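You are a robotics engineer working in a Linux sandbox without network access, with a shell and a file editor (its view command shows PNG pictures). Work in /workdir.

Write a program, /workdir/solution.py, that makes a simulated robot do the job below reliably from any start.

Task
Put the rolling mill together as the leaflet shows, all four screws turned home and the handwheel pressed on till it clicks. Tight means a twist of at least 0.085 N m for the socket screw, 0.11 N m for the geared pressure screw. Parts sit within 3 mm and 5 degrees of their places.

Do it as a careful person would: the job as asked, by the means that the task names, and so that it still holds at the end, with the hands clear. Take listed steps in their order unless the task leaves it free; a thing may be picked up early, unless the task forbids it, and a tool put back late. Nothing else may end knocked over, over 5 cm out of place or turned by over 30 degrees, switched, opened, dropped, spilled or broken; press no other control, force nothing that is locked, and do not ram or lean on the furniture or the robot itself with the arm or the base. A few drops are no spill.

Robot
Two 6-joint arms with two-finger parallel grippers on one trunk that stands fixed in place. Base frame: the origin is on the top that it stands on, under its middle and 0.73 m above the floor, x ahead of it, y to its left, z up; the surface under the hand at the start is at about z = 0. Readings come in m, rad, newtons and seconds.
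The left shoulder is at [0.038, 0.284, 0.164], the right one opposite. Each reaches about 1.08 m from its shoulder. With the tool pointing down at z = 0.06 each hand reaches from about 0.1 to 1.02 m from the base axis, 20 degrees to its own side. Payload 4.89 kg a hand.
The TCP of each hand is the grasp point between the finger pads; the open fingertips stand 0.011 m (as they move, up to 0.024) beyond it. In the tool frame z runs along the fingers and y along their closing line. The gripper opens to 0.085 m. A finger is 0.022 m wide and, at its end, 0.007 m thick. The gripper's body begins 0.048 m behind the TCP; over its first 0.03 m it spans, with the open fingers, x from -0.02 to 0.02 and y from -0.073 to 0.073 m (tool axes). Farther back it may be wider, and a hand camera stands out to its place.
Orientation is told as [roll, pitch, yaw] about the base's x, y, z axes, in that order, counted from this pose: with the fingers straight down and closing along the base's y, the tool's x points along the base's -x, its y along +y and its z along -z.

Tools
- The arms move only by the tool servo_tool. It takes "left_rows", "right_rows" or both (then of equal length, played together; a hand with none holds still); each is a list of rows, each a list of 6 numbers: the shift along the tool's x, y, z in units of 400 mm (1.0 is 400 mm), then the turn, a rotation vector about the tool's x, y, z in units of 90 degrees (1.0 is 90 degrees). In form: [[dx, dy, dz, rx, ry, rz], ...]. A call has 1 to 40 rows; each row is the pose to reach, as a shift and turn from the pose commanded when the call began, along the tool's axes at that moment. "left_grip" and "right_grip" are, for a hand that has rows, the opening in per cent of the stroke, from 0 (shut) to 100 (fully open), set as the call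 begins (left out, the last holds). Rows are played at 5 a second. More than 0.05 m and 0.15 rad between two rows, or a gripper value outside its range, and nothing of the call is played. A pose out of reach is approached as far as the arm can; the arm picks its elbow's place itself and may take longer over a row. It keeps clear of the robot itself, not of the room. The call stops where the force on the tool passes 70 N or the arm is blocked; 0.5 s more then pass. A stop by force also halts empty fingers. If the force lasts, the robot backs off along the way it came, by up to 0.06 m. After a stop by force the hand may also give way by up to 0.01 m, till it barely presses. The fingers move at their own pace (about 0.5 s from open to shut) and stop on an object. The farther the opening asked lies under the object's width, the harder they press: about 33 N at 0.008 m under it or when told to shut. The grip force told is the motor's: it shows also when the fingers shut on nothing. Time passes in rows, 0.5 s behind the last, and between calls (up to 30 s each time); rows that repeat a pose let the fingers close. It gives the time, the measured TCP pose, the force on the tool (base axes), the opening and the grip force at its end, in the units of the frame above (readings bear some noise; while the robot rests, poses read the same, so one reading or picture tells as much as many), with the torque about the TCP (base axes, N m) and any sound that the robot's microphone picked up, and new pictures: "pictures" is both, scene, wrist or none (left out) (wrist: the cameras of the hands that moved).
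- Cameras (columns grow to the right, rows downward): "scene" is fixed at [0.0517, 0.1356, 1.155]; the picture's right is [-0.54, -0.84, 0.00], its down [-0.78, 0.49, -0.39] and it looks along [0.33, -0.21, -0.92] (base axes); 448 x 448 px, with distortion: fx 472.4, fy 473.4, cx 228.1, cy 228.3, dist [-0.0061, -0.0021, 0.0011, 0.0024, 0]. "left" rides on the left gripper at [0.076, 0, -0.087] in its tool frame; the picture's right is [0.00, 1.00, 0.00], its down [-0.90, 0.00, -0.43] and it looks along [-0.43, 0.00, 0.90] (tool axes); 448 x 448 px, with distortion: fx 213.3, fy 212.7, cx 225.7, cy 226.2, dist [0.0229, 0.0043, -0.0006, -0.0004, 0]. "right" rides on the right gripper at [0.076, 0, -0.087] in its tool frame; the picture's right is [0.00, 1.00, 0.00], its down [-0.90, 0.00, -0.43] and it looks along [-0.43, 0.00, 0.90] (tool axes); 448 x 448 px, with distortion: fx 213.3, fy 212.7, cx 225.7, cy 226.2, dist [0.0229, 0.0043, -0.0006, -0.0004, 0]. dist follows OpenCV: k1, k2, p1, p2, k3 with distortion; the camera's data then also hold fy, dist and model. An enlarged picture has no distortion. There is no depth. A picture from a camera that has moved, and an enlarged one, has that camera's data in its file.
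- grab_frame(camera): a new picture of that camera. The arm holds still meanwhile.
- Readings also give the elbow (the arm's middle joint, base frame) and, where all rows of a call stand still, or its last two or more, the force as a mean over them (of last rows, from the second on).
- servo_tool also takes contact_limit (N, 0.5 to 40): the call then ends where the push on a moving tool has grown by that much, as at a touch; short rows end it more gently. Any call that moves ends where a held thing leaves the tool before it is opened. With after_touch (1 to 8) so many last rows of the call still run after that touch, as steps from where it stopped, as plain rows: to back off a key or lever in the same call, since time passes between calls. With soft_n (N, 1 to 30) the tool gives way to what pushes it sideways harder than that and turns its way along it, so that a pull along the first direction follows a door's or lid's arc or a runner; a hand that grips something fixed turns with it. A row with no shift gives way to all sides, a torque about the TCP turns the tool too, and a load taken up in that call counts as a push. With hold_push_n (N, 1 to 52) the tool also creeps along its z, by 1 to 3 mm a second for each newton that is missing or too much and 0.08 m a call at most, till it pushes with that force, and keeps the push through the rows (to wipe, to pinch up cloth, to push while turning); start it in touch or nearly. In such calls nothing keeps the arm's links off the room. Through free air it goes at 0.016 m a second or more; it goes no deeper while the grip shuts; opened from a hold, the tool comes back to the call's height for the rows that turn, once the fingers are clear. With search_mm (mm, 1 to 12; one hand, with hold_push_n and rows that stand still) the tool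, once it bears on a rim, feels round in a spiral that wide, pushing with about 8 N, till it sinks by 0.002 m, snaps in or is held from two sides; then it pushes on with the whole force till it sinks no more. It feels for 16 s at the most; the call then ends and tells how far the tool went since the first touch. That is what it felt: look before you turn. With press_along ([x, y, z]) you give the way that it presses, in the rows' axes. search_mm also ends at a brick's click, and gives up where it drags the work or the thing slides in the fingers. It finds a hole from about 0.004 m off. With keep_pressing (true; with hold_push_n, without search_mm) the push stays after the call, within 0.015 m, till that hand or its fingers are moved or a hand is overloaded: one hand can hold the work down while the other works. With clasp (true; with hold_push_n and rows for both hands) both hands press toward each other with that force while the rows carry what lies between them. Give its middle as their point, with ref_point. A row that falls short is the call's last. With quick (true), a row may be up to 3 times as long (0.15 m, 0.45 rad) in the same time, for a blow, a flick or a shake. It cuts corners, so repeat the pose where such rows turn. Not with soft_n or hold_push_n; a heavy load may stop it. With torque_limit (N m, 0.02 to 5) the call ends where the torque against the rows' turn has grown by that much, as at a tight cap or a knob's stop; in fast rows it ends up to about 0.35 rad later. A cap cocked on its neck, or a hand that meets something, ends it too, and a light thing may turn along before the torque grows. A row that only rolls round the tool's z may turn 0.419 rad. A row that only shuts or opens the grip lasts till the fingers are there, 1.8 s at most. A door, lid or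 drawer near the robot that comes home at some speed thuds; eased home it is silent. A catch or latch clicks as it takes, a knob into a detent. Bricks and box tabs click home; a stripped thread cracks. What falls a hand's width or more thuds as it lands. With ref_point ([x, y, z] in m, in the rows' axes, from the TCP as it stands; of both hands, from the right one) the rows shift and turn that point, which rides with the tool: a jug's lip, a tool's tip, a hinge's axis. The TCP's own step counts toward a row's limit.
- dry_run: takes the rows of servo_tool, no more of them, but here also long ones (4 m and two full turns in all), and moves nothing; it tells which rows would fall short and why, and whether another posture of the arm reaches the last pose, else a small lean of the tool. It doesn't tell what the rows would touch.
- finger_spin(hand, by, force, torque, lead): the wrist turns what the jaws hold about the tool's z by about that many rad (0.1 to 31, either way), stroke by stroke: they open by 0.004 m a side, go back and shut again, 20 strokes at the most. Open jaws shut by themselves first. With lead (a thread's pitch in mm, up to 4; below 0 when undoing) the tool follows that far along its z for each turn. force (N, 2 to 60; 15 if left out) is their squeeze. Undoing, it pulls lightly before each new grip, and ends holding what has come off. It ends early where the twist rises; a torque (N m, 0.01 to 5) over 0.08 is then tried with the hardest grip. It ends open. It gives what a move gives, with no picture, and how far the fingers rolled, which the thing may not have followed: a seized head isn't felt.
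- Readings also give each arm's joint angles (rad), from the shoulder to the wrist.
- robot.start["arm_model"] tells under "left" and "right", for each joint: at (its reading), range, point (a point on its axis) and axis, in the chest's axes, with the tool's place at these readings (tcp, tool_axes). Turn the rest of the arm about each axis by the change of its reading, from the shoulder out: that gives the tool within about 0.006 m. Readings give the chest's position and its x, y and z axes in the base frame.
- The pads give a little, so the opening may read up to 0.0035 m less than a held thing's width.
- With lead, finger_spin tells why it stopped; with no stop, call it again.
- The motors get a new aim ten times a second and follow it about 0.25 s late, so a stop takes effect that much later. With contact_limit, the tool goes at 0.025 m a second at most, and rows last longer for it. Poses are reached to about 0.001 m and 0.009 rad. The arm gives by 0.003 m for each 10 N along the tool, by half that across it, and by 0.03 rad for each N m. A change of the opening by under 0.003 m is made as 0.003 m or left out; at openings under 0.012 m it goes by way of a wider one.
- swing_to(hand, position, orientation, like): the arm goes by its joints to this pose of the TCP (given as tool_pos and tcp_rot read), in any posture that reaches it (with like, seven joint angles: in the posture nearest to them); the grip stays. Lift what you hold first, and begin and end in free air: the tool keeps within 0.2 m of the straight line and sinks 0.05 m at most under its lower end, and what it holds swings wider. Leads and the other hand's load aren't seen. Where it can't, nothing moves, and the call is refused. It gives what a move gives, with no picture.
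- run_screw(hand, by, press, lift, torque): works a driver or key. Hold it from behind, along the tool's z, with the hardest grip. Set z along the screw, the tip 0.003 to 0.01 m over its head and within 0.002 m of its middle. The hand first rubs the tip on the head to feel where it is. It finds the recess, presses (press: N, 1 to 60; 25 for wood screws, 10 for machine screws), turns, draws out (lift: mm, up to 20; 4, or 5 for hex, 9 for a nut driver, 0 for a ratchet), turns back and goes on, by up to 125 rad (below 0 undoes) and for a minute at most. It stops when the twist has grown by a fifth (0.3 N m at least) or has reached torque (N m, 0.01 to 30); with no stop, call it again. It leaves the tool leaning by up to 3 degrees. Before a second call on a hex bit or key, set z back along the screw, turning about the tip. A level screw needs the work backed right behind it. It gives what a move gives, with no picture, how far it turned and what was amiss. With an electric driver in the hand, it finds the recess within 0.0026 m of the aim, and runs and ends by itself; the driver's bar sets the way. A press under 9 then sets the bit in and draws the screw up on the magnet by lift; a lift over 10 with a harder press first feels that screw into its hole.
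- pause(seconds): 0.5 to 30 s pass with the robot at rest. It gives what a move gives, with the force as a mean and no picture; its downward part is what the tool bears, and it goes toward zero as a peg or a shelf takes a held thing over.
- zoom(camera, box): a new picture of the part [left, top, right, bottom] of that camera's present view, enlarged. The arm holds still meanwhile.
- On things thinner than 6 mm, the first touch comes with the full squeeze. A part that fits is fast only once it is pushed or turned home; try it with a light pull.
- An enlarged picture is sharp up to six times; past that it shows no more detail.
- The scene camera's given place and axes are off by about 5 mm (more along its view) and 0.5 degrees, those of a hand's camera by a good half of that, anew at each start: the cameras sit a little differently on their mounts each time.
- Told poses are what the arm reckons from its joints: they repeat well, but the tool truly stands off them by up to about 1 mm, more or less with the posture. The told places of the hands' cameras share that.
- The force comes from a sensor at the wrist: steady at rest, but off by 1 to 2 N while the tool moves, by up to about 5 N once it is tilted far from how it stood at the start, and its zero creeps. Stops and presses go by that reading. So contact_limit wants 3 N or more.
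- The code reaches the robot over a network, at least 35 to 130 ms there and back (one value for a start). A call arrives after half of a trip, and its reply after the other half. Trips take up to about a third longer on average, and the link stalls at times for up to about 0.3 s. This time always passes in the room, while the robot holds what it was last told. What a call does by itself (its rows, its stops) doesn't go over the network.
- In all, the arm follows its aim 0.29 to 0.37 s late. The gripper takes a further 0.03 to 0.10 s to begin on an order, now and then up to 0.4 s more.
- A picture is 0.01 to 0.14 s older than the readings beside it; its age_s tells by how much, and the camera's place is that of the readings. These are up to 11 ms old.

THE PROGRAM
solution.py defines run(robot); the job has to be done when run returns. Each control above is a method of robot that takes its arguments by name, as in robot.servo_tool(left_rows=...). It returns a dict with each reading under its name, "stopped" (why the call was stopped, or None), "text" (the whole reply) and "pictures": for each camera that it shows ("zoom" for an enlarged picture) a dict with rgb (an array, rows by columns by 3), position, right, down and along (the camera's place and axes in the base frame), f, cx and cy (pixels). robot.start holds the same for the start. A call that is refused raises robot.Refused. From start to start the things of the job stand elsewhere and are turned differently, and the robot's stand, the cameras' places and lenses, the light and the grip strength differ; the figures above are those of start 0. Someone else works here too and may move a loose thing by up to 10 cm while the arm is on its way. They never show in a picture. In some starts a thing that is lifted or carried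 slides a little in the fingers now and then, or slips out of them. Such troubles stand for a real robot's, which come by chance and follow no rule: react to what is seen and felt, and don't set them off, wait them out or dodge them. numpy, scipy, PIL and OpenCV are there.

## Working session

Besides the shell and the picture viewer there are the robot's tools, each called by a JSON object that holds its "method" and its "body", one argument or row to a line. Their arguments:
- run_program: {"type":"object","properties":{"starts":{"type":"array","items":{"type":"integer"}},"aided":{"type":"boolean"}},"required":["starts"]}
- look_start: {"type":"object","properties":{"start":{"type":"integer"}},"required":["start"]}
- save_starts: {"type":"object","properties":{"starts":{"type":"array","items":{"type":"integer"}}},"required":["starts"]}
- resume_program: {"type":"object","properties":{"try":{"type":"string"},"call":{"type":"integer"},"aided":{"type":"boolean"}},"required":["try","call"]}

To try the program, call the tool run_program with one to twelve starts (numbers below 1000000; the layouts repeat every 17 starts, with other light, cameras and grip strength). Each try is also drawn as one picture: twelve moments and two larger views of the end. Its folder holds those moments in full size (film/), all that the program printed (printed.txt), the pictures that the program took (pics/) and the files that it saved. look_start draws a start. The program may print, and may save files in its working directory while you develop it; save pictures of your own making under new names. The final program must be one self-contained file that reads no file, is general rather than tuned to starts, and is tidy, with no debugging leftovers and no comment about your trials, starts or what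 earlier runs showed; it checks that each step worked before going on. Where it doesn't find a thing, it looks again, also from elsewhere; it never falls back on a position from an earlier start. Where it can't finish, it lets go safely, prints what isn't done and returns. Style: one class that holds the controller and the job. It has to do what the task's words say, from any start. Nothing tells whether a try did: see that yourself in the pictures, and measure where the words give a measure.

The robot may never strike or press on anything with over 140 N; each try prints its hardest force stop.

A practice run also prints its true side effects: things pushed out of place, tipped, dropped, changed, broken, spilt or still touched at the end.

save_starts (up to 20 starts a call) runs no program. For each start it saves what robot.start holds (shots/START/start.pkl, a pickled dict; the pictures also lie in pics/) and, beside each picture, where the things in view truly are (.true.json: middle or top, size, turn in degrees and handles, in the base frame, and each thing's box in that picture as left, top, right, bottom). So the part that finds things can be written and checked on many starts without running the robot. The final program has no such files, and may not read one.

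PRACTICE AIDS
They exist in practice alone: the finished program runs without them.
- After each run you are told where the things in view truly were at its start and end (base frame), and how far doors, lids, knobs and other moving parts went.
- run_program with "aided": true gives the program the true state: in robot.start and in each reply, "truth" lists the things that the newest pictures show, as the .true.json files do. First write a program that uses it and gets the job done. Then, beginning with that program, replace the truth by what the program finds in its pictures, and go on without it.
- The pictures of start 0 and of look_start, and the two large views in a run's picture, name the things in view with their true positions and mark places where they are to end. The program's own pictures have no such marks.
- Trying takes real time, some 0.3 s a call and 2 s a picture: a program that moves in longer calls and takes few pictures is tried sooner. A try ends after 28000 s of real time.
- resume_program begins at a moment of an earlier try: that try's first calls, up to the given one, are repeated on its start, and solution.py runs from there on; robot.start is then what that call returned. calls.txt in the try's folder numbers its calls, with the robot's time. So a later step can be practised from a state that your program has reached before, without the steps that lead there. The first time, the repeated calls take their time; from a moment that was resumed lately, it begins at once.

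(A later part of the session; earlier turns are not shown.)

```bash
cd /workdir && ls && wc -l src/* foot/* && cat build.sh && cat tools/cfg.json
```

```text
build.sh
data
foot
lg.sh
pics
runs
shots
solution.py
src
start0
tools
v
   221 src/10_geom.py
   125 src/15_pictures.py
   143 src/20_arm.py
   271 src/30_parts.py
   225 src/35_finding.py
   122 src/40_posing.py
   172 src/50_control.py
    85 src/60_look.py
   137 src/65_survey.py
   271 src/70_handle.py
   106 src/75_drive.py
    80 src/80_job.py
    32 foot/a.py
    16 foot/b.py
    53 foot/carry.py
    39 foot/dabmap.py
    18 foot/full.py
    34 foot/mix.py
    11 foot/slip.py
    12 foot/survey.py
  2173 total
#!/bin/bash
# build.sh FOOTER  -> solution.py
cd /workdir; cat src/[0-9]*.py > solution.py; cat "$1" >> solution.py; python -c "
import importlib.util as u; s=u.spec_from_file_location('s','/workdir/solution.py'); m=u.module_from_spec(s); s.loader.exec_module(m)"
{"ck": "/workdir/runs/025_start25/ck_10.pkl", "last": 16}
```

```bash
cd /workdir && cat src/10_geom.py src/15_pictures.py src/20_arm.py
```

```text
import collections
import functools
import itertools
from types import SimpleNamespace as Record

import cv2
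import numpy as np
from scipy.spatial.distance import cdist
from scipy.spatial.transform import Rotation

MM = 0.001
PI = np.pi
inv = np.linalg.inv
norm = np.linalg.norm


# ---------------------------------------------------------------- poses

def shift(x=0.0, y=0.0, z=0.0):
    pose = np.eye(4)
    pose[:3, 3] = x, y, z
    return pose


def twist(six):
    """Pose from a shift and a rotation vector."""
    pose = shift(*six[:3])
    pose[:3, :3] = cv2.Rodrigues(np.array(six[3:], float))[0]
    return pose


def untwist(pose):
    return np.r_[pose[:3, 3], Rotation.from_matrix(pose[:3, :3]).as_rotvec()]


def turn(axis, angle):
    six = np.zeros(6)
    six[3 + "xyz".index(axis)] = angle
    return twist(six)


def apply(pose, points):
    return np.asarray(points, float) @ pose[:3, :3].T + pose[:3, 3]


def apart(a, b):
    """One number for how far two poses differ; a radian counts as 0.1 m."""
    cosine = (np.trace(a[:3, :3].T @ b[:3, :3]) - 1) / 2
    return norm(a[:3, 3] - b[:3, 3]) + 0.1 * np.arccos(min(max(cosine, -1.0), 1.0))


def heading(pose):
    return np.arctan2(pose[1, 0], pose[0, 0])


def wrap(angle, period=2 * PI):
    return (angle + period / 2) % period - period / 2


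DOWN = np.diag([-1.0, 1.0, -1.0, 1.0])


# ---------------------------------------------------------------- solids (sizes in mm)

def circle(radius, x=0.0, y=0.0, n=28):
    a = np.arange(n) * 2 * PI / n
    return np.c_[x + radius * np.cos(a), y + radius * np.sin(a)]


def cog(teeth, root, tip, root_width, tip_width):
    """Outline of a spur gear with one tooth on the x axis."""
    tooth = np.array([root - 0.5j * root_width, tip - 0.5j * tip_width,
                      tip + 0.5j * tip_width, root + 0.5j * root_width])
    points = np.concatenate([tooth * np.exp(2j * PI * k / teeth) for k in range(teeth)])
    return np.c_[points.real, points.imag]


def prism(outline, z0, z1, tone, pose=np.eye(4), holes=()):
    """A counter-clockwise outline drawn out along z."""
    loops = [np.array(outline, float) * MM] + [np.array(h, float)[::-1] * MM for h in holes]
    return Record(loops=loops, z0=z0 * MM, z1=z1 * MM, tone=tone, pose=pose, back=inv(pose),
                  a=np.vstack(loops), b=np.vstack([np.roll(v, -1, 0) for v in loops]))


def box(x0, x1, y0, y1, z0, z1, tone, pose=np.eye(4), holes=()):
    x0, x1, y0, y1 = *sorted((x0, x1)), *sorted((y0, y1))
    return prism([(x0, y0), (x1, y0), (x1, y1), (x0, y1)], z0, z1, tone, pose, holes)


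def rod(radius, z0, z1, tone, pose=np.eye(4), x=0.0, y=0.0, holes=()):
    return prism(circle(radius, x, y), z0, z1, tone, pose, holes)


def within(solid, xy):
    """Which of the points lie inside the solid's outline."""
    a, b = solid.a, solid.b
    x, y = xy[:, :1], xy[:, 1:2]
    straddles = (a[:, 1] > y) != (b[:, 1] > y)
    slope = (b[:, 0] - a[:, 0]) / (b[:, 1] - a[:, 1] + 1e-15)
    return (straddles & (x < a[:, 0] + (y - a[:, 1]) * slope)).sum(1) % 2 == 1


def hidden(solids, points, eye):
    """Which of the points have a solid between them and the eye."""
    blocked = np.zeros(len(points), bool)
    for solid in solids:
        p = apply(solid.back, points)
        ray = apply(solid.back, eye) - p
        low = np.r_[solid.a.min(0), solid.z0]
        high = np.r_[solid.a.max(0), solid.z1]
        ta, tb = (low - p) / (ray + 1e-15), (high - p) / (ray + 1e-15)
        t0, t1 = np.minimum(ta, tb).max(1).clip(0), np.maximum(ta, tb).min(1).clip(None, 1)
        near = np.flatnonzero((t0 < t1) & ~blocked)
        if len(solid.a) > 4 and len(near):
            s = p[near, :2] + t0[near, None] * ray[near, :2]
            d = (t1 - t0)[near, None] * ray[near, :2]
            e = solid.b - solid.a
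            wx, wy = solid.a[:, 0] - s[:, :1], solid.a[:, 1] - s[:, 1:]
            det = d[:, :1] * e[:, 1] - d[:, 1:] * e[:, 0] + 1e-18
            u, v = (wx * e[:, 1] - wy * e[:, 0]) / det, (wx * d[:, 1:] - wy * d[:, :1]) / det
            crosses = ((u >= 0) & (u <= 1) & (v >= 0) & (v <= 1)).any(1)
            near = near[crosses | within(solid, s + d / 2)]
        blocked[near] = True
    return blocked


def edges_of(solids):
    """Rows of start, end, the two faces' normals and whether the edge is sharp."""
    rows = []
    for solid in solids:
        for loop in solid.loops:
            n = len(loop)
            along = np.roll(loop, -1, 0) - loop
            side = np.c_[along[:, 1], -along[:, 0], np.zeros(n)] / norm(along, axis=1)[:, None]
            before, up = np.roll(side, 1, 0), np.tile([0.0, 0.0, 1.0], (n, 1))
            low, high = np.c_[loop, np.full(n, solid.z0)], np.c_[loop, np.full(n, solid.z1)]
            for a, b, n1, n2 in ((high, np.roll(high, -1, 0), side, up), (low, np.roll(low, -1, 0), side, -up),
                                 (low, high, side, before)):
                axes = solid.pose[:3, :3].T
                rows.append(np.c_[apply(solid.pose, a), apply(solid.pose, b), n1 @ axes, n2 @ axes,
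                                  (n1 * n2).sum(1) < 0.9])
    return np.vstack(rows)


def model(solids, spacing):
    """Solids with points spread along those of their edges that can show."""
    edges = edges_of(solids)
    length = norm(edges[:, 3:6] - edges[:, :3], axis=1)
    count = np.maximum(1, np.round(length / (spacing * MM))).astype(int)
    index = np.repeat(np.arange(len(edges)), count)
    part = np.concatenate([(np.arange(n) + 0.5) / n for n in count])
    e = edges[index]
    points = e[:, :3] + (e[:, 3:6] - e[:, :3]) * part[:, None]
    keep = np.ones(len(e), bool)
    for solid in solids:
        for out, back in ((e[:, 6:9], e[:, 9:12]), (e[:, 9:12], e[:, 6:9])):
            p = apply(solid.back, points + (out - back * 0.5 * e[:, 12:]) * 0.1 * MM)
            covered = (p[:, 2] > solid.z0) & (p[:, 2] < solid.z1) & within(solid, p[:, :2])
            p = apply(solid.back, points + (out + back) * 0.1 * MM)
            buried = (p[:, 2] > solid.z0) & (p[:, 2] < solid.z1) & within(solid, p[:, :2])
            p = apply(solid.back, points + (out - back) * 0.1 * MM)
            flush = (p[:, 2] > solid.z0) & (p[:, 2] < solid.z1) & within(solid, p[:, :2])
            keep &= ~(buried | (covered & flush & (e[:, 12] > 0)))
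    e, index = e[keep], index[keep]
    return Record(solids=solids, points=points[keep], along=(e[:, 3:6] - e[:, :3]) / length[index, None],
                  n1=e[:, 6:9], n2=e[:, 9:12], sharp=e[:, 12] > 0, index=index, part=part[keep],
                  size=np.minimum(length[index] / count[index] / (spacing * MM), 1.0))


# ---------------------------------------------------------------- distances

def body(solids, spacing):
    """Solids taken as boxes and cylinders, with points along their edges."""
    places, halves, rounds, points = [], [], [], []
    for solid in solids:
        low, high = np.r_[solid.a.min(0), solid.z0], np.r_[solid.a.max(0), solid.z1]
        half, place = (high - low) / 2, solid.pose @ shift(*(low + high) / 2)
        radii = norm(solid.loops[0] - (low + high)[:2] / 2, axis=1)
        is_round = len(radii) > 8 and radii.min() > 0.8 * radii.max()
        ticks = [np.linspace(-h, h, int(np.ceil(2 * h / (spacing * MM))) + 1) for h in half]
        if is_round:
            ring = circle(half[0], n=max(3 * len(ticks[0]), 8))
            grid = np.c_[np.tile(ring, (len(ticks[2]), 1)), np.repeat(ticks[2], len(ring))]
        else:
            grid = np.vstack([list(itertools.product(*(t if k == axis else t[[0, -1]] for k, t in enumerate(ticks))))
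                              for axis in range(3)])
        places.append(place)
        halves.append(half)
        rounds.append(is_round)
        points.append(apply(place, grid))
    return Record(places=np.array(places), halves=np.array(halves), rounds=np.array(rounds), points=np.vstack(points),
                  counts=np.array([len(p) for p in points]))


def gather(placed):
    """One body from pairs of a body and its pose."""
    return Record(places=np.vstack([pose @ b.places for b, pose in placed]),
                  points=np.vstack([apply(pose, b.points) for b, pose in placed]),
                  **{key: np.concatenate([getattr(b, key) for b, _ in placed]) for key in ("halves", "rounds", "counts")})


def distances(bulk, points, which=slice(None)):
    """Signed distance of each point (columns) from each of the body's solids (rows)."""
    places, halves, rounds = bulk.places[which], bulk.halves[which], bulk.rounds[which]
    p = (points - places[:, None, :3, 3]) @ places[:, :3, :3]
    q = np.abs(p) - halves[:, None]
    q[rounds, :, 0] = np.hypot(p[rounds, :, 0], p[rounds, :, 1]) - halves[rounds, :1]
    q[rounds, :, 1] = -1.0
    return norm(q.clip(0), axis=2) + q.max(2).clip(None, 0)


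def gap(a, b, enough):
    """The distance between two bodies, as far as it is under enough."""
    near = distances(b, a.places[:, :3, 3]) - norm(a.halves, axis=1) < enough
    if not near.any():
        return enough
    of_a, of_b = near.any(0), near.any(1)
    return min(enough, distances(b, a.points[np.repeat(of_a, a.counts)], of_b).min(),
               distances(a, b.points[np.repeat(of_b, b.counts)], of_a).min())


# ---------------------------------------------------------------- pictures

def picture(raw):
    told = shift(*raw["position"])
    axes = np.column_stack([raw["right"], raw["down"], raw["along"]])
    told[:3, :3] = Rotation.from_matrix(axes).as_matrix()
    rgb = np.ascontiguousarray(raw["rgb"])
    tones = cv2.GaussianBlur(np.log(rgb.astype(np.float32) + 25.0), (0, 0), 0.7)
    return Record(rgb=rgb, tones=tones, told=told, pose=told, f=raw["f"], centre=np.array([raw["cx"], raw["cy"]]),
                  covers=[], free=None)


def project(pic, points, pose=None):
    p = apply(inv(pic.pose if pose is None else pose), points)
    return pic.centre + pic.f * p[..., :2] / np.maximum(p[..., 2:], 1e-3)


def sample(image, xy):
    flat = xy.reshape(-1, xy.shape[-2] if xy.ndim > 2 else 1, 2).astype(np.float32)
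    values = cv2.remap(image, flat[..., 0], flat[..., 1], cv2.INTER_LINEAR, borderMode=cv2.BORDER_REPLICATE)
    return values.reshape(xy.shape[:-1] + image.shape[2:])


def showing(shape, pose, pic):
    """Indices of the model's edge points that the picture shows."""
    eye = apply(inv(pose), pic.pose[:3, 3])
    ray = eye - shape.points
    f1, f2 = (ray * shape.n1).sum(1) > 0, (ray * shape.n2).sum(1) > 0
    world = apply(pose, shape.points)
    xy = project(pic, world)
    inside = (xy > 3).all(1) & (xy < np.array(pic.rgb.shape[1::-1]) - 4).all(1) & (world[:, 2] > -3 * MM)
    seen = np.flatnonzero(np.where(shape.sharp, f1 | f2, f1 != f2) & inside)
    if pic.free is not None:
        seen = seen[pic.free[xy[seen, 1].astype(int), xy[seen, 0].astype(int)]]
    lifted = shape.points[seen] + (shape.n1 + shape.n2)[seen] * 0.06 * MM
    keep = ~hidden(shape.solids, lifted, eye)
    for solids, place in pic.covers:
        keep &= ~hidden(solids, apply(inv(place) @ pose, lifted), apply(inv(place), pic.pose[:3, 3]))
    return seen[keep]


def edge_marks(shape, pose, pic, reach):
    """For each edge point in view, the picture's strongest edges across it, up to reach pixels off."""
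    seen = showing(shape, pose, pic)
    if len(seen) < 4:
        return None
    world = apply(pose, shape.points[seen])
    xy = project(pic, world)
    along = project(pic, world + shape.along[seen] @ pose[:3, :3].T * MM) - xy
    length = norm(along, axis=1) + 1e-9
    along /= length[:, None]
    normal = along[:, ::-1] * [1, -1]
    steps = np.arange(-reach - 2, reach + 3)
    line = xy[:, None] + normal[:, None] * steps[:, None]
    ahead, mid, behind = (sample(pic.tones, line + along[:, None] * k) for k in (1.5, 0.0, -1.5))
    profile = (ahead + mid + behind) / 3
    across = norm(profile[:, 2:] - profile[:, :-2], axis=2) / 2
    strength = (across - norm(ahead - behind, axis=2)[:, 1:-1] / 3).clip(0)
    left, here, right = across[:, :-2], across[:, 1:-1], across[:, 2:]
    peaks = np.where((here >= left) & (here > right), strength[:, 1:-1], 0)
    offset = steps[2:-2] + ((left - right) / (2 * np.minimum(left - 2 * here + right, -1e-6))).clip(-0.5, 0.5)
    best = np.argsort(-peaks, axis=1)[:, :4]
    peaks, offset = np.take_along_axis(peaks, best, 1), np.take_along_axis(offset, best, 1)
    return Record(pic=pic, seen=seen, xy=xy, normal=normal, offset=offset,
                  strength=peaks ** 2 / (peaks ** 2 + 0.04 ** 2) * (0.6 + 0.4 * np.tanh(peaks / 0.2)),
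                  weight=shape.size[seen] * np.minimum(length / np.percentile(length, 75), 1.0))


def pull(marks, xy, spread):
    """How far each point is to move across its edge, and how much that counts."""
    gap = marks.offset - ((xy - marks.xy) * marks.normal).sum(1)[:, None]
    match = marks.strength * np.exp(-0.5 * (gap / spread) ** 2)
    total = match.sum(1)
    return (match * gap).sum(1) / (total + 1e-9), marks.weight * total / (total + 0.15)


def solve(marks, pixels, sigma, spreads, start=None):
    """Unknowns, known beforehand to within sigma, that lay pixels(unknowns) on the marked edges."""
    x = np.zeros(len(sigma)) if start is None else start.copy()
    here = pixels(x)
    slopes = [np.empty((len(m.xy), len(x))) for m in marks]
    for k, step in enumerate(np.eye(len(x)) * 1e-5):
        for slope, m, a, b in zip(slopes, marks, here, pixels(x + step)):
            slope[:, k] = ((b - a) * m.normal).sum(1) / 1e-5
    slope = np.vstack(slopes)
    for spread in spreads:
        gap, weight = map(np.concatenate, zip(*(pull(m, xy, spread) for m, xy in zip(marks, pixels(x)))))
        weight = weight / (8 * max(spread, 1.0) ** 2)
        x += np.linalg.solve(slope.T @ (slope * weight[:, None]) + np.diag(sigma ** -2.0),
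                             slope.T @ (gap * weight) - x * sigma ** -2.0)
    return x


def agreement(shape, pose, pics):
    """The share of the model's edges that the pictures bear out."""
    got = total = 0.0
    for marks in filter(None, (edge_marks(shape, pose, pic, 3) for pic in pics)):
        got += marks.weight @ (marks.strength * np.exp(-0.5 * (marks.offset / 1.3) ** 2)).max(1)
        total += marks.weight.sum()
    return got / (total + 10.0)


def fit(shape, pose, pics, sigma, reaches=(12, 6, 3), axes=np.eye(3)):
    """Pose that lays the model on the pictures; sigma bounds its shift and turn along the given axes."""
    sigma = np.array(sigma, float)
    free = sigma > 0
    pivot = shift(*apply(pose, shape.points.mean(0)))
    pivot[:3, :3] = axes
    rest = inv(pivot) @ pose

    def posed(x):
        six = np.zeros(6)
        six[free] = x
        return pivot @ twist(six) @ rest

    x = np.zeros(free.sum())
    for reach in reaches:
        marks = list(filter(None, (edge_marks(shape, posed(x), pic, reach) for pic in pics)))
        if not marks:
            break
        x = solve(marks, lambda v: [project(m.pic, apply(posed(v), shape.points[m.seen])) for m in marks],
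                  sigma[free], np.geomspace(reach / 1.7, max(reach / 4, 0.9), 6), x)
    return posed(x)


# ---------------------------------------------------------------- the arms

HANDS = ("left", "right")
MIRROR = {"left": np.eye(4), "right": np.diag([1.0, -1.0, 1.0, 1.0])}
SHOULDER = np.array([0.06, 0.42, 0.164])
UPPER_ARM, FOREARM, WRIST_OFFSET, WRIST, HAND = 0.425, 0.392, 0.134, 0.1, 0.242
JOINT_LOW = np.array([-2.967, -1.658, 0.035, -1.152, -2.967, -3.054])
JOINT_HIGH = np.array([2.967, 1.955, 2.862, 4.765, 2.967, 3.054])
ARM_RADIUS = 0.047
ROW_UNITS = np.array([0.4] * 3 + [PI / 2] * 3)
RESOLUTION = np.array([0.0006] * 3 + [0.005] * 3)
CAMERA = np.array([0.076, 0.0, -0.087])
UP = np.array([0.0, 0.0, 1.0])


def cross(a, b):
    return np.array([a[1] * b[2] - a[2] * b[1], a[2] * b[0] - a[0] * b[2], a[0] * b[1] - a[1] * b[0]])


def joints(hand, tool, margin=0.0):
    """Joint angles for a tool pose with the elbow up, or None where there are none."""
    tool = MIRROR[hand] @ tool @ MIRROR[hand]
    x, z = tool[:3, 0], tool[:3, 2]
    wrist = tool[:3, 3] - HAND * z - SHOULDER
    radius = np.hypot(wrist[0], wrist[1])
    if radius < WRIST_OFFSET + 0.03:
        return None
    pan = -np.arctan2(wrist[1], wrist[0]) - np.arcsin(WRIST_OFFSET / radius)
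    out, side = np.array([np.cos(pan), -np.sin(pan), 0.0]), np.array([np.sin(pan), np.cos(pan), 0.0])
    link = cross(z, side)
    if norm(link) < 0.25:
        return None
    link /= norm(link)
    far, high = (wrist - WRIST * link) @ out, wrist[2] - WRIST * link[2]
    bend = (far ** 2 + high ** 2 - UPPER_ARM ** 2 - FOREARM ** 2) / (2 * UPPER_ARM * FOREARM)
    if abs(bend) > 1:
        return None
    elbow = np.arccos(bend)
    lift = np.arctan2(far, high) - np.arctan2(FOREARM * np.sin(elbow), UPPER_ARM + FOREARM * bend)
    pitch = (lift + elbow + PI / 2 - np.arctan2(link @ out, link[2]) - JOINT_LOW[3]) % (2 * PI) + JOINT_LOW[3]
    q = np.array([pan, lift, elbow, pitch, np.arccos(-z @ side), np.arctan2(cross(link, x) @ z, -link @ x)])
    slack = margin * np.array([1, 1, 2, 1, 1, 1])
    return q if (q > JOINT_LOW + slack).all() and (q < JOINT_HIGH - margin).all() else None


def posture(hand, q):
    """The tool's pose at these joint angles, and points down the middle of the forearm and wrist."""
    out, side = np.array([np.cos(q[0]), -np.sin(q[0]), 0.0]), np.array([np.sin(q[0]), np.cos(q[0]), 0.0])
    upper, fore, link = (np.sin(a) * out + np.cos(a) * UP for a in (q[1], q[1] + q[2], q[1] + q[2] - q[3] + PI / 2))
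    z = np.sin(q[4]) * cross(side, link) - np.cos(q[4]) * side
    x = np.sin(q[5]) * cross(z, link) - np.cos(q[5]) * link
    elbow = SHOULDER + UPPER_ARM * upper
    first = elbow + FOREARM * fore
    second = first - WRIST_OFFSET * side
    third = second + WRIST * link
    tool = shift(*third + HAND * z)
    tool[:3, :3] = np.column_stack([x, cross(z, x), z])
    spine = np.vstack([np.linspace(elbow, first, 13), np.linspace(first + 0.02 * side, second, 6),
                       np.linspace(second - 0.02 * link, third, 5), np.linspace(third - 0.02 * z, third + 0.1 * z, 5)])
    return MIRROR[hand] @ tool @ MIRROR[hand], apply(MIRROR[hand], spine)


def limbs(hand, q):
    """Balls that fill the whole arm and its hand."""
    tool, spine = posture(hand, q)
    shoulder, inward = apply(MIRROR[hand], [SHOULDER, -0.138 * np.array([np.sin(q[0]), np.cos(q[0]), 0.0])])
    upper = np.vstack([np.linspace(shoulder, shoulder + 1.15 * inward, 4), np.linspace(shoulder, spine[0], 11) + inward,
                       np.linspace(spine[0] + 1.1 * inward, spine[0], 4)])
    palm = apply(tool, [(0, 0, -0.1), (0, 0.035, -0.05), (0, -0.035, -0.05), (0.06, 0, -0.1), (0, 0, -0.02)])
    return Record(spine=spine, centres=np.vstack([upper, spine, palm]),
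                  radii=np.r_[np.full(len(upper), 0.06), np.full(len(spine) + len(palm), 0.045)])


def between(a, b):
    """The room between two sets of balls."""
    return (cdist(a.centres, b.centres) - a.radii[:, None] - b.radii).min()


def upper_arm(hand, tool):
    """The base, the shoulder and the upper arm, which may stand in the camera's way: pairs of solids and their pose."""
    q, side = joints(hand, tool), MIRROR[hand][1, 1]
    base = shift(*SHOULDER * [1, side, 1])
    placed = [([rod(76, -164, -145, "black"), rod(62, -145, 75, "black")], base)]
    if q is not None:
        link = [rod(62, 0, 215, "black", turn("x", side * PI / 2)), rod(56, 0, 480, "black", y=-side * 138)]
        placed.append((link, base @ turn("z", -side * q[0]) @ turn("y", q[1])))
    return placed


def fingertip(width):
    """How far the fingertips stand beyond the TCP at this opening (both in mm)."""
    return 24 - 13 * ((width / 2 - 4) / 38.5) ** 2


def jaws(width, grow=0.0):
    """The palm and the fingers at this opening."""
    half, tip = width / 2, fingertip(width)
    span = max(62, half + 31)
    extents = [(-20, 20, -span, span, -95, -48)]
    for s in (1, -1):
        extents += [(-11, 11, *sorted((s * half, s * (half + 7.5))), tip - 6, tip),
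                    (-11, 11, *sorted((s * half, s * (half + 13.5))), tip - 38, tip - 6),
                    (-19, 19, *sorted((s * half, s * (half + 30))), tip - 55, tip - 38),
                    (-20, 20, *sorted((s * 13, s * (half + 31))), -48, min(tip - 50, -30))]
    return [box(*np.add(e, [-grow, grow] * 3), "black") for e in extents]


@functools.cache
def gripper(width):
    """The whole hand with its camera, for telling distances."""
    return body(jaws(width) + [box(-30, 30, -40, 40, -100, -78, "black"), rod(40, -150, -95, "black"),
                               box(-59, -30, -18, 18, -120, -78, "black"), box(30, 62, -18, 18, -125, -98, "black"),
                               box(60, 100, -18, 18, -118, -79, "black")], 7)


def spaced(poses, metres, radians):
    """Evenly spread poses along a dense path, no further apart than given; the first is left out."""
    steps = np.array([untwist(inv(a) @ b) for a, b in zip(poses, poses[1:])])
    run = np.r_[0, np.cumsum(np.maximum(norm(steps[:, :3], axis=1) / metres, norm(steps[:, 3:], axis=1) / radians))]
    marks = np.interp(np.linspace(0, run[-1], int(run[-1]) + 2)[1:], run, np.arange(len(poses)))
    index = np.minimum(marks.astype(int), len(steps) - 1)
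    return [poses[i] @ twist(steps[i] * (m - i)) for i, m in zip(index, marks)]


def sweep(hand, start, goal):
    """The tool's path when all joints turn evenly, or None."""
    a, b = joints(hand, start), joints(hand, goal)
    if a is None or b is None:
        return None
    return [posture(hand, q)[0] for q in np.linspace(a, b, 3 + int(8 * np.abs(b - a).max()))]


def viewpoint(target, distance, yaw, tilt):
    """Tool pose whose camera sees the target, clear of the fingers, from that far and that much off the vertical."""
    tool = turn("z", yaw) @ turn("y", 0.1 - tilt) @ DOWN
    tool[:3, 3] = target - tool[:3, :3] @ (CAMERA + distance * np.array([-np.sin(0.1), 0.0, np.cos(0.1)]))
    return tool


def upright(x, y, z, yaw=0.0):
    return shift(x, y, z) @ turn("z", yaw) @ DOWN
```

```bash
cd /workdir && cat src/30_parts.py
```

```text
# ---------------------------------------------------------------- the mill and what stands around it (mm)

X, Y, Z = np.eye(3)
SIDE_ON = turn("x", PI / 2)
ALONG_Y = turn("x", -PI / 2)


def at(x, y, z):
    return shift(x * MM, y * MM, z * MM)


def spins(axis, count):
    return [turn(axis, 2 * PI * k / count) for k in range(count)]


def grips(centre, across, toward, width, depths, leans, mounts=False, cost=0.0, asides=(0,)):
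    """Grasps that close along across, the fingertips a depth past centre, leaned (degrees) about the closing line."""
    found = []
    for lean, (rank, depth), aside, sign in itertools.product(leans, enumerate(depths), asides, (1, -1)):
        z = apply(twist([0, 0, 0, *across * np.radians(lean)]), toward)
        pose = at(*centre + z * (depth - fingertip(width)) + aside * cross(across, z))
        pose[:3, :3] = np.column_stack([cross(sign * across, z), sign * across, z])
        found.append(Record(pose=pose, width=width, mounts=mounts,
                            cost=cost + 0.4 * rank + abs(aside) / 10 + mounts * abs(lean) / 30))
    return found


def kind(name, solids, spacing=2.0, grasps=(), symmetries=(np.eye(4),), rests=(np.eye(4),), usual=1, axis=None, thread=None,
         **more):
    bulk = body(solids, 6)
    low, high = bulk.points.min(0), bulk.points.max(0)
    rests = [shift(z=-apply(rest, np.vstack([edges_of(solids)[:, :3]]))[:, 2].min()) @ rest for rest in rests]
    grasps = sorted(grasps, key=lambda grasp: grasp.cost)
    largest = sorted(solids, key=lambda s: -np.ptp(s.a, axis=0).prod() * (s.z1 - s.z0))
    tones = list(dict.fromkeys(s.tone for s in largest if s.tone not in ("mixed", "air")))
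    return Record(name=name, solids=solids, shape=model(solids, spacing), bulk=bulk, centre=(low + high) / 2,
                  radius=norm(bulk.points - (low + high) / 2, axis=1).max(), grasps=grasps, symmetries=symmetries,
                  rests=rests, usual=usual, axis=axis, thread=thread, tones=tones, **more)


ALL_ROUND = range(-180, 180, 15)
OFF_CENTRE = (0, -7, 7)
UPSIDE_DOWN = turn("y", PI)
ON_SIX_SIDES = [np.eye(4), turn("y", PI / 2), turn("x", PI / 2), UPSIDE_DOWN]


def slider(name, height, top, bottom, tone, hold, **more):
    """One of the flanged blocks that slide between the posts; its grooves run along y."""
    arc = circle(7.4, n=12)[:7]

    def outline(half):
        return [(-half, 0), *(arc[::-1] if bottom else []), (half, 0),
                (half, height), *(arc * [1, -1] + [0, height] if top else []), (-half, height)]

    solids = [prism(outline(13), -9.6, 9.6, tone, SIDE_ON), prism(outline(17), 9.6, 15.5, tone, SIDE_ON),
              prism(outline(17), -15.5, -9.6, tone, SIDE_ON)]
    middle = Z * height / 2
    grasps = grips(Z * height, Y, -Z, 31, [hold], [0], True) + grips(middle, Y, -Z, 31, [4, 0, -4], ALL_ROUND)
    grasps += grips(middle + 10 * Y, X, -Z, 34, [4, 0, -4], ALL_ROUND, cost=1.0)
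    flips = [np.eye(4)] + [at(0, 0, height) @ turn("x", PI)] * (top and bottom)
    return kind(name, solids, 1.5, grasps, [s @ f for s in spins("z", 2) for f in flips],
                ON_SIX_SIDES[:3 if top and bottom else 4], **more)


def roller(name, stub, **more):
    solids = [rod(18, -30, 30, "steel", ALONG_Y), rod(7, -66, 65, "steel", ALONG_Y),
              rod(19.5, 65, 77, "black", ALONG_Y)] + [rod(6, -87, -66, "steel", ALONG_Y)] * stub
    grasps = grips(0 * Z, X, -Z, 36, [10, 7], [0], True) + grips(0 * Z, X, -Z, 36, [7], [-45, -30, -15, 15, 30, 45])
    return kind(name, solids, 2.5, grasps, spins("y", 24), axis="y", **more)


def guard():
    solids = [prism([(27, -13), (27, 13), (-27, 13), (-27, -13), (-24.3, -13), (-24.3, 10.3), (24.3, 10.3),
                     (24.3, -13)], 0, 115.3, "red"), box(-27, 27, -13, 13, 115.3, 118, "red")]
    grasps = grips(118 * Z, X, -Z, 54, [22], [0], True) + grips(118 * Z, X, -Z, 54, [12], [0], True, 0.8)
    for height in (104, 80, 14):
        grasps += grips(height * Z + 3 * Y, X, -Z, 54, [6, 2], ALL_ROUND, cost=abs(height - 100) / 60)
    for x, height in itertools.product((-20, 20), (109, 12)):
        grasps += grips(x * X + height * Z, Y, -Z, 26, [9], ALL_ROUND, cost=0.7)
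    rests = [np.eye(4)] + [turn(axis, angle) for axis in "xy" for angle in (PI / 2, -PI / 2)] + [UPSIDE_DOWN]
    return kind("guard", solids, 3.0, grasps, rests=rests, entry=113, free=126, drop=0)


def bridge():
    solids = [box(-16, 16, -38, 38, 0, 12, "blue"), rod(8, 12, 24, "steel"), rod(4, 24, 40, "steel")]
    for y in (-47, 47):
        holes = [circle(3.4, -25, y, 16), circle(4.2, 0, y, 16), circle(3.4, 25, y, 16)]
        solids.append(box(-36, 36, y - 9, y + 9, 0, 12, "blue", holes=holes))
    grasps = grips(6 * Z, X, -Z, 32, [4, 2], [0], True) + grips(6 * Z, X, -Z, 32, [-1, -3], [-45, -30, -15, 15, 30, 45])
    grasps += grips(19 * Z, Y, -Z, 16, [5, 2], range(-60, 61, 15), cost=0.7)
    grasps += grips(19 * Z, X, -Z, 16, [5], [-30, 0, 30], cost=0.7)
    for x in (-27, 27):
        grasps += grips(x * X + 47 * Y + 6 * Z, Y, -Z, 18, [6, 3], ALL_ROUND, cost=1.5, asides=OFF_CENTRE)
    rests = [np.eye(4), turn("y", PI / 2), turn("y", np.radians(139)), turn("x", np.radians(152)), turn("x", PI / 2)]
    return kind("bridge", solids, 2.0, grasps, spins("z", 2), rests, entry=9, free=9, drop=0)


def socket_screw():
    solids = [rod(3, 0, 20, "dark"), rod(5, 20, 26, "dark")]
    grasps = []
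    for lean in (30, 45, 60, 75):
        slant = np.radians(lean)
        edge = np.array([np.cos(slant), 0, -np.sin(slant)])
        corner = 3.4 / (np.cos(slant) - 0.1 * np.sin(slant))
        grasps += grips(19.5 * Z + (11 - min(corner, 20)) * edge, Y, -Z, 10, [0], [lean], True)
    for along in (23, 16, 30):
        grasps += grips(along * Z, Y, -X, 10, [3, 1.5], [-6, 10, -22], cost=abs(along - 23) / 14)
    for aside, (swivel, slant) in itertools.product(range(-10, 11, 2), [(0, -0.4), (0, 0.25)]
                                                    + [(s, -0.1) for s in np.radians(range(-30, 31, 10))]):
        x, y, z = (turn("y", slant) @ turn("x", swivel))[:3, :3].T
        if abs(aside + 13 * y[2]) < 11.5 and abs(aside - 13 * y[2]) < 12:
            grasps += grips(13 * Z + aside * y, z, -x, 27, [2.5], [0], cost=1 + abs(aside) / 10 + abs(swivel))
    grasps += grips(12 * Z, Y, Z, 6, [1.5], [-45, 45], cost=2.0, asides=(-9, 9))
    return kind("socket screw", solids, 0.8, grasps, spins("z", 24), [turn("y", np.radians(-84.3)), UPSIDE_DOWN], 1, "z",
                entry=20, free=20, drop=8, thread=Record(pitch=1.0, width=10, tips=21.4, start=5.2, twist=0.095))


def geared_screw():
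    solids = [rod(4, 0, 30, "steel"), prism(cog(20, 21.6, 24.6, 4, 2), 30, 40, "brass"), rod(8, 40, 42, "brass")]
    grasps = grips(35 * Z, Y, -Z, 45, [5], [0, -15, 15, -30, 30, -45, 45, -60, 60], True)
    grasps += grips(35 * Z, Y, -Z, 45, [3], range(-180, 180, 30), cost=1.0, asides=OFF_CENTRE)
    grasps += grips(17 * Z, Y, Z, 8, [4], [-75, -60, -45, 45, 60, 75], cost=0.5, asides=OFF_CENTRE)
    rests = [np.eye(4), turn("y", np.radians(57)), UPSIDE_DOWN]
    return kind("geared screw", solids, 1.5, grasps, spins("z", 24), rests, 2, "z",
                entry=17, free=17, drop=0, thread=Record(pitch=1.25, width=45, tips=32, start=8.0, twist=0.16))


def tee():
    solids = [prism(cog(20, 21.6, 24.6, 4, 2), 0, 10, "steel", turn("z", 0.095)), rod(8.5, 10, 42, "steel"),
              rod(3.5, -35, 35, "steel", at(0, 0, 35) @ ALONG_Y)]
    grasps = grips(30 * Z, X, -Z, 17, [10], [0, -15, 15, -30, 30], True) + grips(30 * Z, X, -Z, 17, [6], [-45, 45, -60, 60])
    for angle in np.radians([-50, -25, 25, 50]):
        across = np.array([np.cos(angle), np.sin(angle), 0])
        grasps += grips(5 * Z, across, -Z, 45, [3], [0], cost=1.0) + grips(5 * Z, across, -Z, 45, [-2], [-30, -15, 15, 30], cost=1.5)
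    grasps += grips(5 * Z, Y, -Z, 45, [4, 2], ALL_ROUND, cost=1.0, asides=OFF_CENTRE)
    grasps += grips(35 * Z, Y, -Z, 70, [6], range(-75, 76, 15), cost=1.5, asides=OFF_CENTRE)
    rests = [np.eye(4), turn("y", np.radians(114)), UPSIDE_DOWN]
    return kind("tee", solids, 1.5, grasps, spins("z", 2), rests, entry=16, free=16, drop=0)


def wheel():
    solids = [prism(circle(47, n=48), -6, 6, "black", ALONG_Y, [circle(37, n=48)]),
              rod(12, -6, 14, "black", ALONG_Y, holes=[circle(6, n=16)])]
    grasps = grips(42 * Z, Y, -Z, 12, [10], [0, -30, 30, -45, 45, -60, 60, -75, 75], True)
    rests = [np.eye(4), SIDE_ON, ALONG_Y]
    return kind("wheel", solids, 2.5, grasps, spins("y", 24), rests, axis="y", entry=21, free=21, drop=4)


def frame():
    solids = [box(-55, 55, -70, 100, 0, 10, "blue"), box(-30, 30, -38.3, 38.3, 10, 33, "blue"),
              box(-33.3, 33.3, 85, 90, 10, 14, "blue")]
    for s in (-1, 1):
        solids += [box(-35.7, 35.7, s * 38.3, s * 55.7, 10, 47.5, "blue"), box(s * 28.3, s * 33.3, 55.7, 85, 10, 14, "blue"),
                   box(s * 13.7, s * 35.7, s * 38.3, s * 55.7, 47.5, 127, "blue"), rod(3, 127, 135, "steel", x=s * 25, y=s * 47),
                   box(-s * 13.7, -s * 35.7, s * 38.3, s * 55.7, 47.5, 127, "blue", holes=[circle(3, -s * 25, s * 47, 16)])]
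    return kind("frame", solids, 2.5)


def bridged_frame():
    lifted = [Record(**vars(s) | dict(pose=at(0, 0, 127) @ s.pose, back=s.back @ at(0, 0, -127))) for s in bridge().solids]
    return kind("bridged frame", frame().solids + lifted, 2.0)


def roller_rest():
    solids = [box(-66, 66, -99, 91, 0, 6, "wood")]
    for y in (-47, 47):
        solids += [box(-55, 55, y - 5, y + 5, 6, 24, "wood")]
        solids += [box(x - 4, x + 4, y - 5, y + 5, 24, 32, "wood") for x in (-48, -24, 24, 48)]
    return kind("rest", solids, 4.0)


def board():
    solids = [box(-232, 54, -186, 77, 0, 6, "wood"), box(-105, -83, -75.5, 49.5, 6, 27, "wood"),
              box(-218, -192, -168.5, -82.5, 6, 18, "wood"), box(-208, -168, 37, 43, 6, 13, "wood"),
              box(-208, -168, -23, -17, 6, 13, "wood"), box(-17, 13, -156, -126, 6, 47, "wood"),
              box(-30, 30, -13, -7, 6, 24, "wood"), box(-30, 30, 7, 13, 6, 24, "wood"),
              box(-10, 6, -169, -113, 108, 124, "yellow"), rod(3, 47, 108, "mixed", x=-2, y=-141)]
    return kind("board", solids, 5.0)


def leaflet():
    sheet = kind("leaflet", [box(0, 4, -211, 211, 0, 303, "mixed", turn("y", 0.51))], 10.0)
    sheet.bulk = body([box(0, 130, -211, 211, 0, 303, "mixed", turn("y", 0.51))], 10)
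    return sheet


def clutter(length, breadth):
    """Room to keep clear of around a thing that has no part in the job."""
    return kind("clutter", [box(-length / 2, length / 2, -breadth / 2, breadth / 2, 0, 32, "mixed"),
                            box(-length / 4, length / 4, -breadth / 4, breadth / 4, 32, 105, "air")], 20.0)


KINDS = {k.name: k for k in (
    slider("bearing", 18, True, False, "bronze", 10, entry=79.5, free=89, drop=20),
    slider("saddle", 37, True, True, "white", 12, entry=61.5, free=71, drop=0),
    slider("block", 18, False, True, "black", 8, entry=24.5, free=34, drop=14),
    roller("long roller", True, entry=18, free=91, drop=0), roller("short roller", False, entry=18, free=54, drop=0),
    guard(), bridge(), socket_screw(), geared_screw(), tee(), wheel(),
    frame(), bridged_frame(), roller_rest(), board(), leaflet())}

LEAFLET_ORDER = [
    ("bearing", at(0, 47, 47.5)), ("bearing", at(0, -47, 47.5)), ("long roller", at(0, 0, 65.5)),
    ("saddle", at(0, 47, 65.5)), ("saddle", at(0, -47, 65.5)), ("short roller", at(0, 0, 102.5)),
    ("block", at(0, 47, 102.5)), ("block", at(0, -47, 102.5)), ("guard", at(0, 71, 10)), ("bridge", at(0, 0, 127)),
    ("socket screw", at(-25, 47, 119)), ("socket screw", at(25, -47, 119)),
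    ("geared screw", at(0, 47, 122)), ("geared screw", at(0, -47, 122)),
    ("tee", at(0, 0, 151)), ("wheel", at(0, -80, 65.5))]

NEEDED = collections.Counter(name for name, _ in LEAFLET_ORDER)

TRUNK = body([rod(55, 0, 100, "black"), box(-45, 45, -100, 100, 100, 170, "black"), rod(35, 170, 900, "black")]
             + [rod(radius, 0, top, "black", x=60, y=y) for y in (-420, 420) for radius, top in ((77, 20), (64, 245))], 20)


def middle(thing):
    return apply(thing.pose, thing.kind.centre)


def levelled(part_kind, pose):
    """A round part's pose, turned about its axis so that one of the other axes lies level."""
    up = pose[2, :3]
    if part_kind.axis is None or abs(up["xyz".index(part_kind.axis)]) > 0.999:
        return pose
    return pose @ (turn("z", np.arctan2(up[1], up[0])) if part_kind.axis == "z" else turn("y", np.arctan2(up[0], up[2])))


def phases(part_kind):
    """Turns that are worth trying when a gear's teeth are to be laid on a picture."""
    steps = {"geared screw": (0, 1, 2), "tee": (0, -3, -2, -1, 1, 2, 3)}.get(part_kind.name, (0,))
    return [turn("z", k * PI / 30) for k in steps]


def settled(part_kind, pose, support):
    """The pose laid exactly in one of the thing's rests at this height, if it nearly is so; else None."""
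    for rest, symmetry in itertools.product(part_kind.rests, part_kind.symmetries):
        now = levelled(part_kind, pose) @ symmetry
        lean = cross(now[:3, :3] @ rest[2, :3], Z)
        if norm(lean) < 0.03 + 1.2 * MM / part_kind.radius and now[2, :3] @ rest[2, :3] > 0:
            pivot = shift(*apply(pose, part_kind.centre))
            flat = pivot @ twist([0, 0, 0, *lean]) @ inv(pivot)
            height = (flat @ now)[2, 3] - rest[2, 3] - support
            if abs(height) < 3 * MM:
                return shift(z=-height) @ flat @ pose
    return None


@functools.cache
def stations(name):
    """A kind's rests with the grasps that the table leaves room for, sorted by the regrasps needed to mount it from there."""
    part_kind, found, level = KINDS[name], [], 0
    grasps = [grasp for grasp in part_kind.grasps if grasp.mounts or fits_round(part_kind, grasp)]
    waiting = []
    for rest in part_kind.rests:
        leans = {}
        for (k, grasp), symmetry in itertools.product(enumerate(grasps), part_kind.symmetries):
            tool = rest @ symmetry @ grasp.pose
            if tool[2, 2] < min(-0.4, leans.get(k, 0)) and apply(tool, gripper(grasp.width).points)[:, 2].min() > MM:
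                leans[k] = tool[2, 2]
        waiting.append((rest, leans))
    reached = {k for k, grasp in enumerate(grasps) if grasp.mounts}
    while near := [(rest, leans) for rest, leans in waiting if reached & set(leans)]:
        found += [Record(level=level, rest=rest, grasps=sorted(((grasps[k].cost + 3 * (1 + z), grasps[k]) for k, z in leans.items()),
                                                               key=lambda g: g[0])) for rest, leans in near]
        waiting = [(rest, leans) for rest, leans in waiting if not reached & set(leans)]
        reached, level = reached.union(*(leans for _, leans in near)), level + 1
    return found


def fits_round(part_kind, grasp):
    """Whether the open fingers and the palm keep clear of the thing itself."""
    return gap(gather([(gripper(min(grasp.width + 8, 85)), grasp.pose)]), part_kind.bulk, MM) > 0
```

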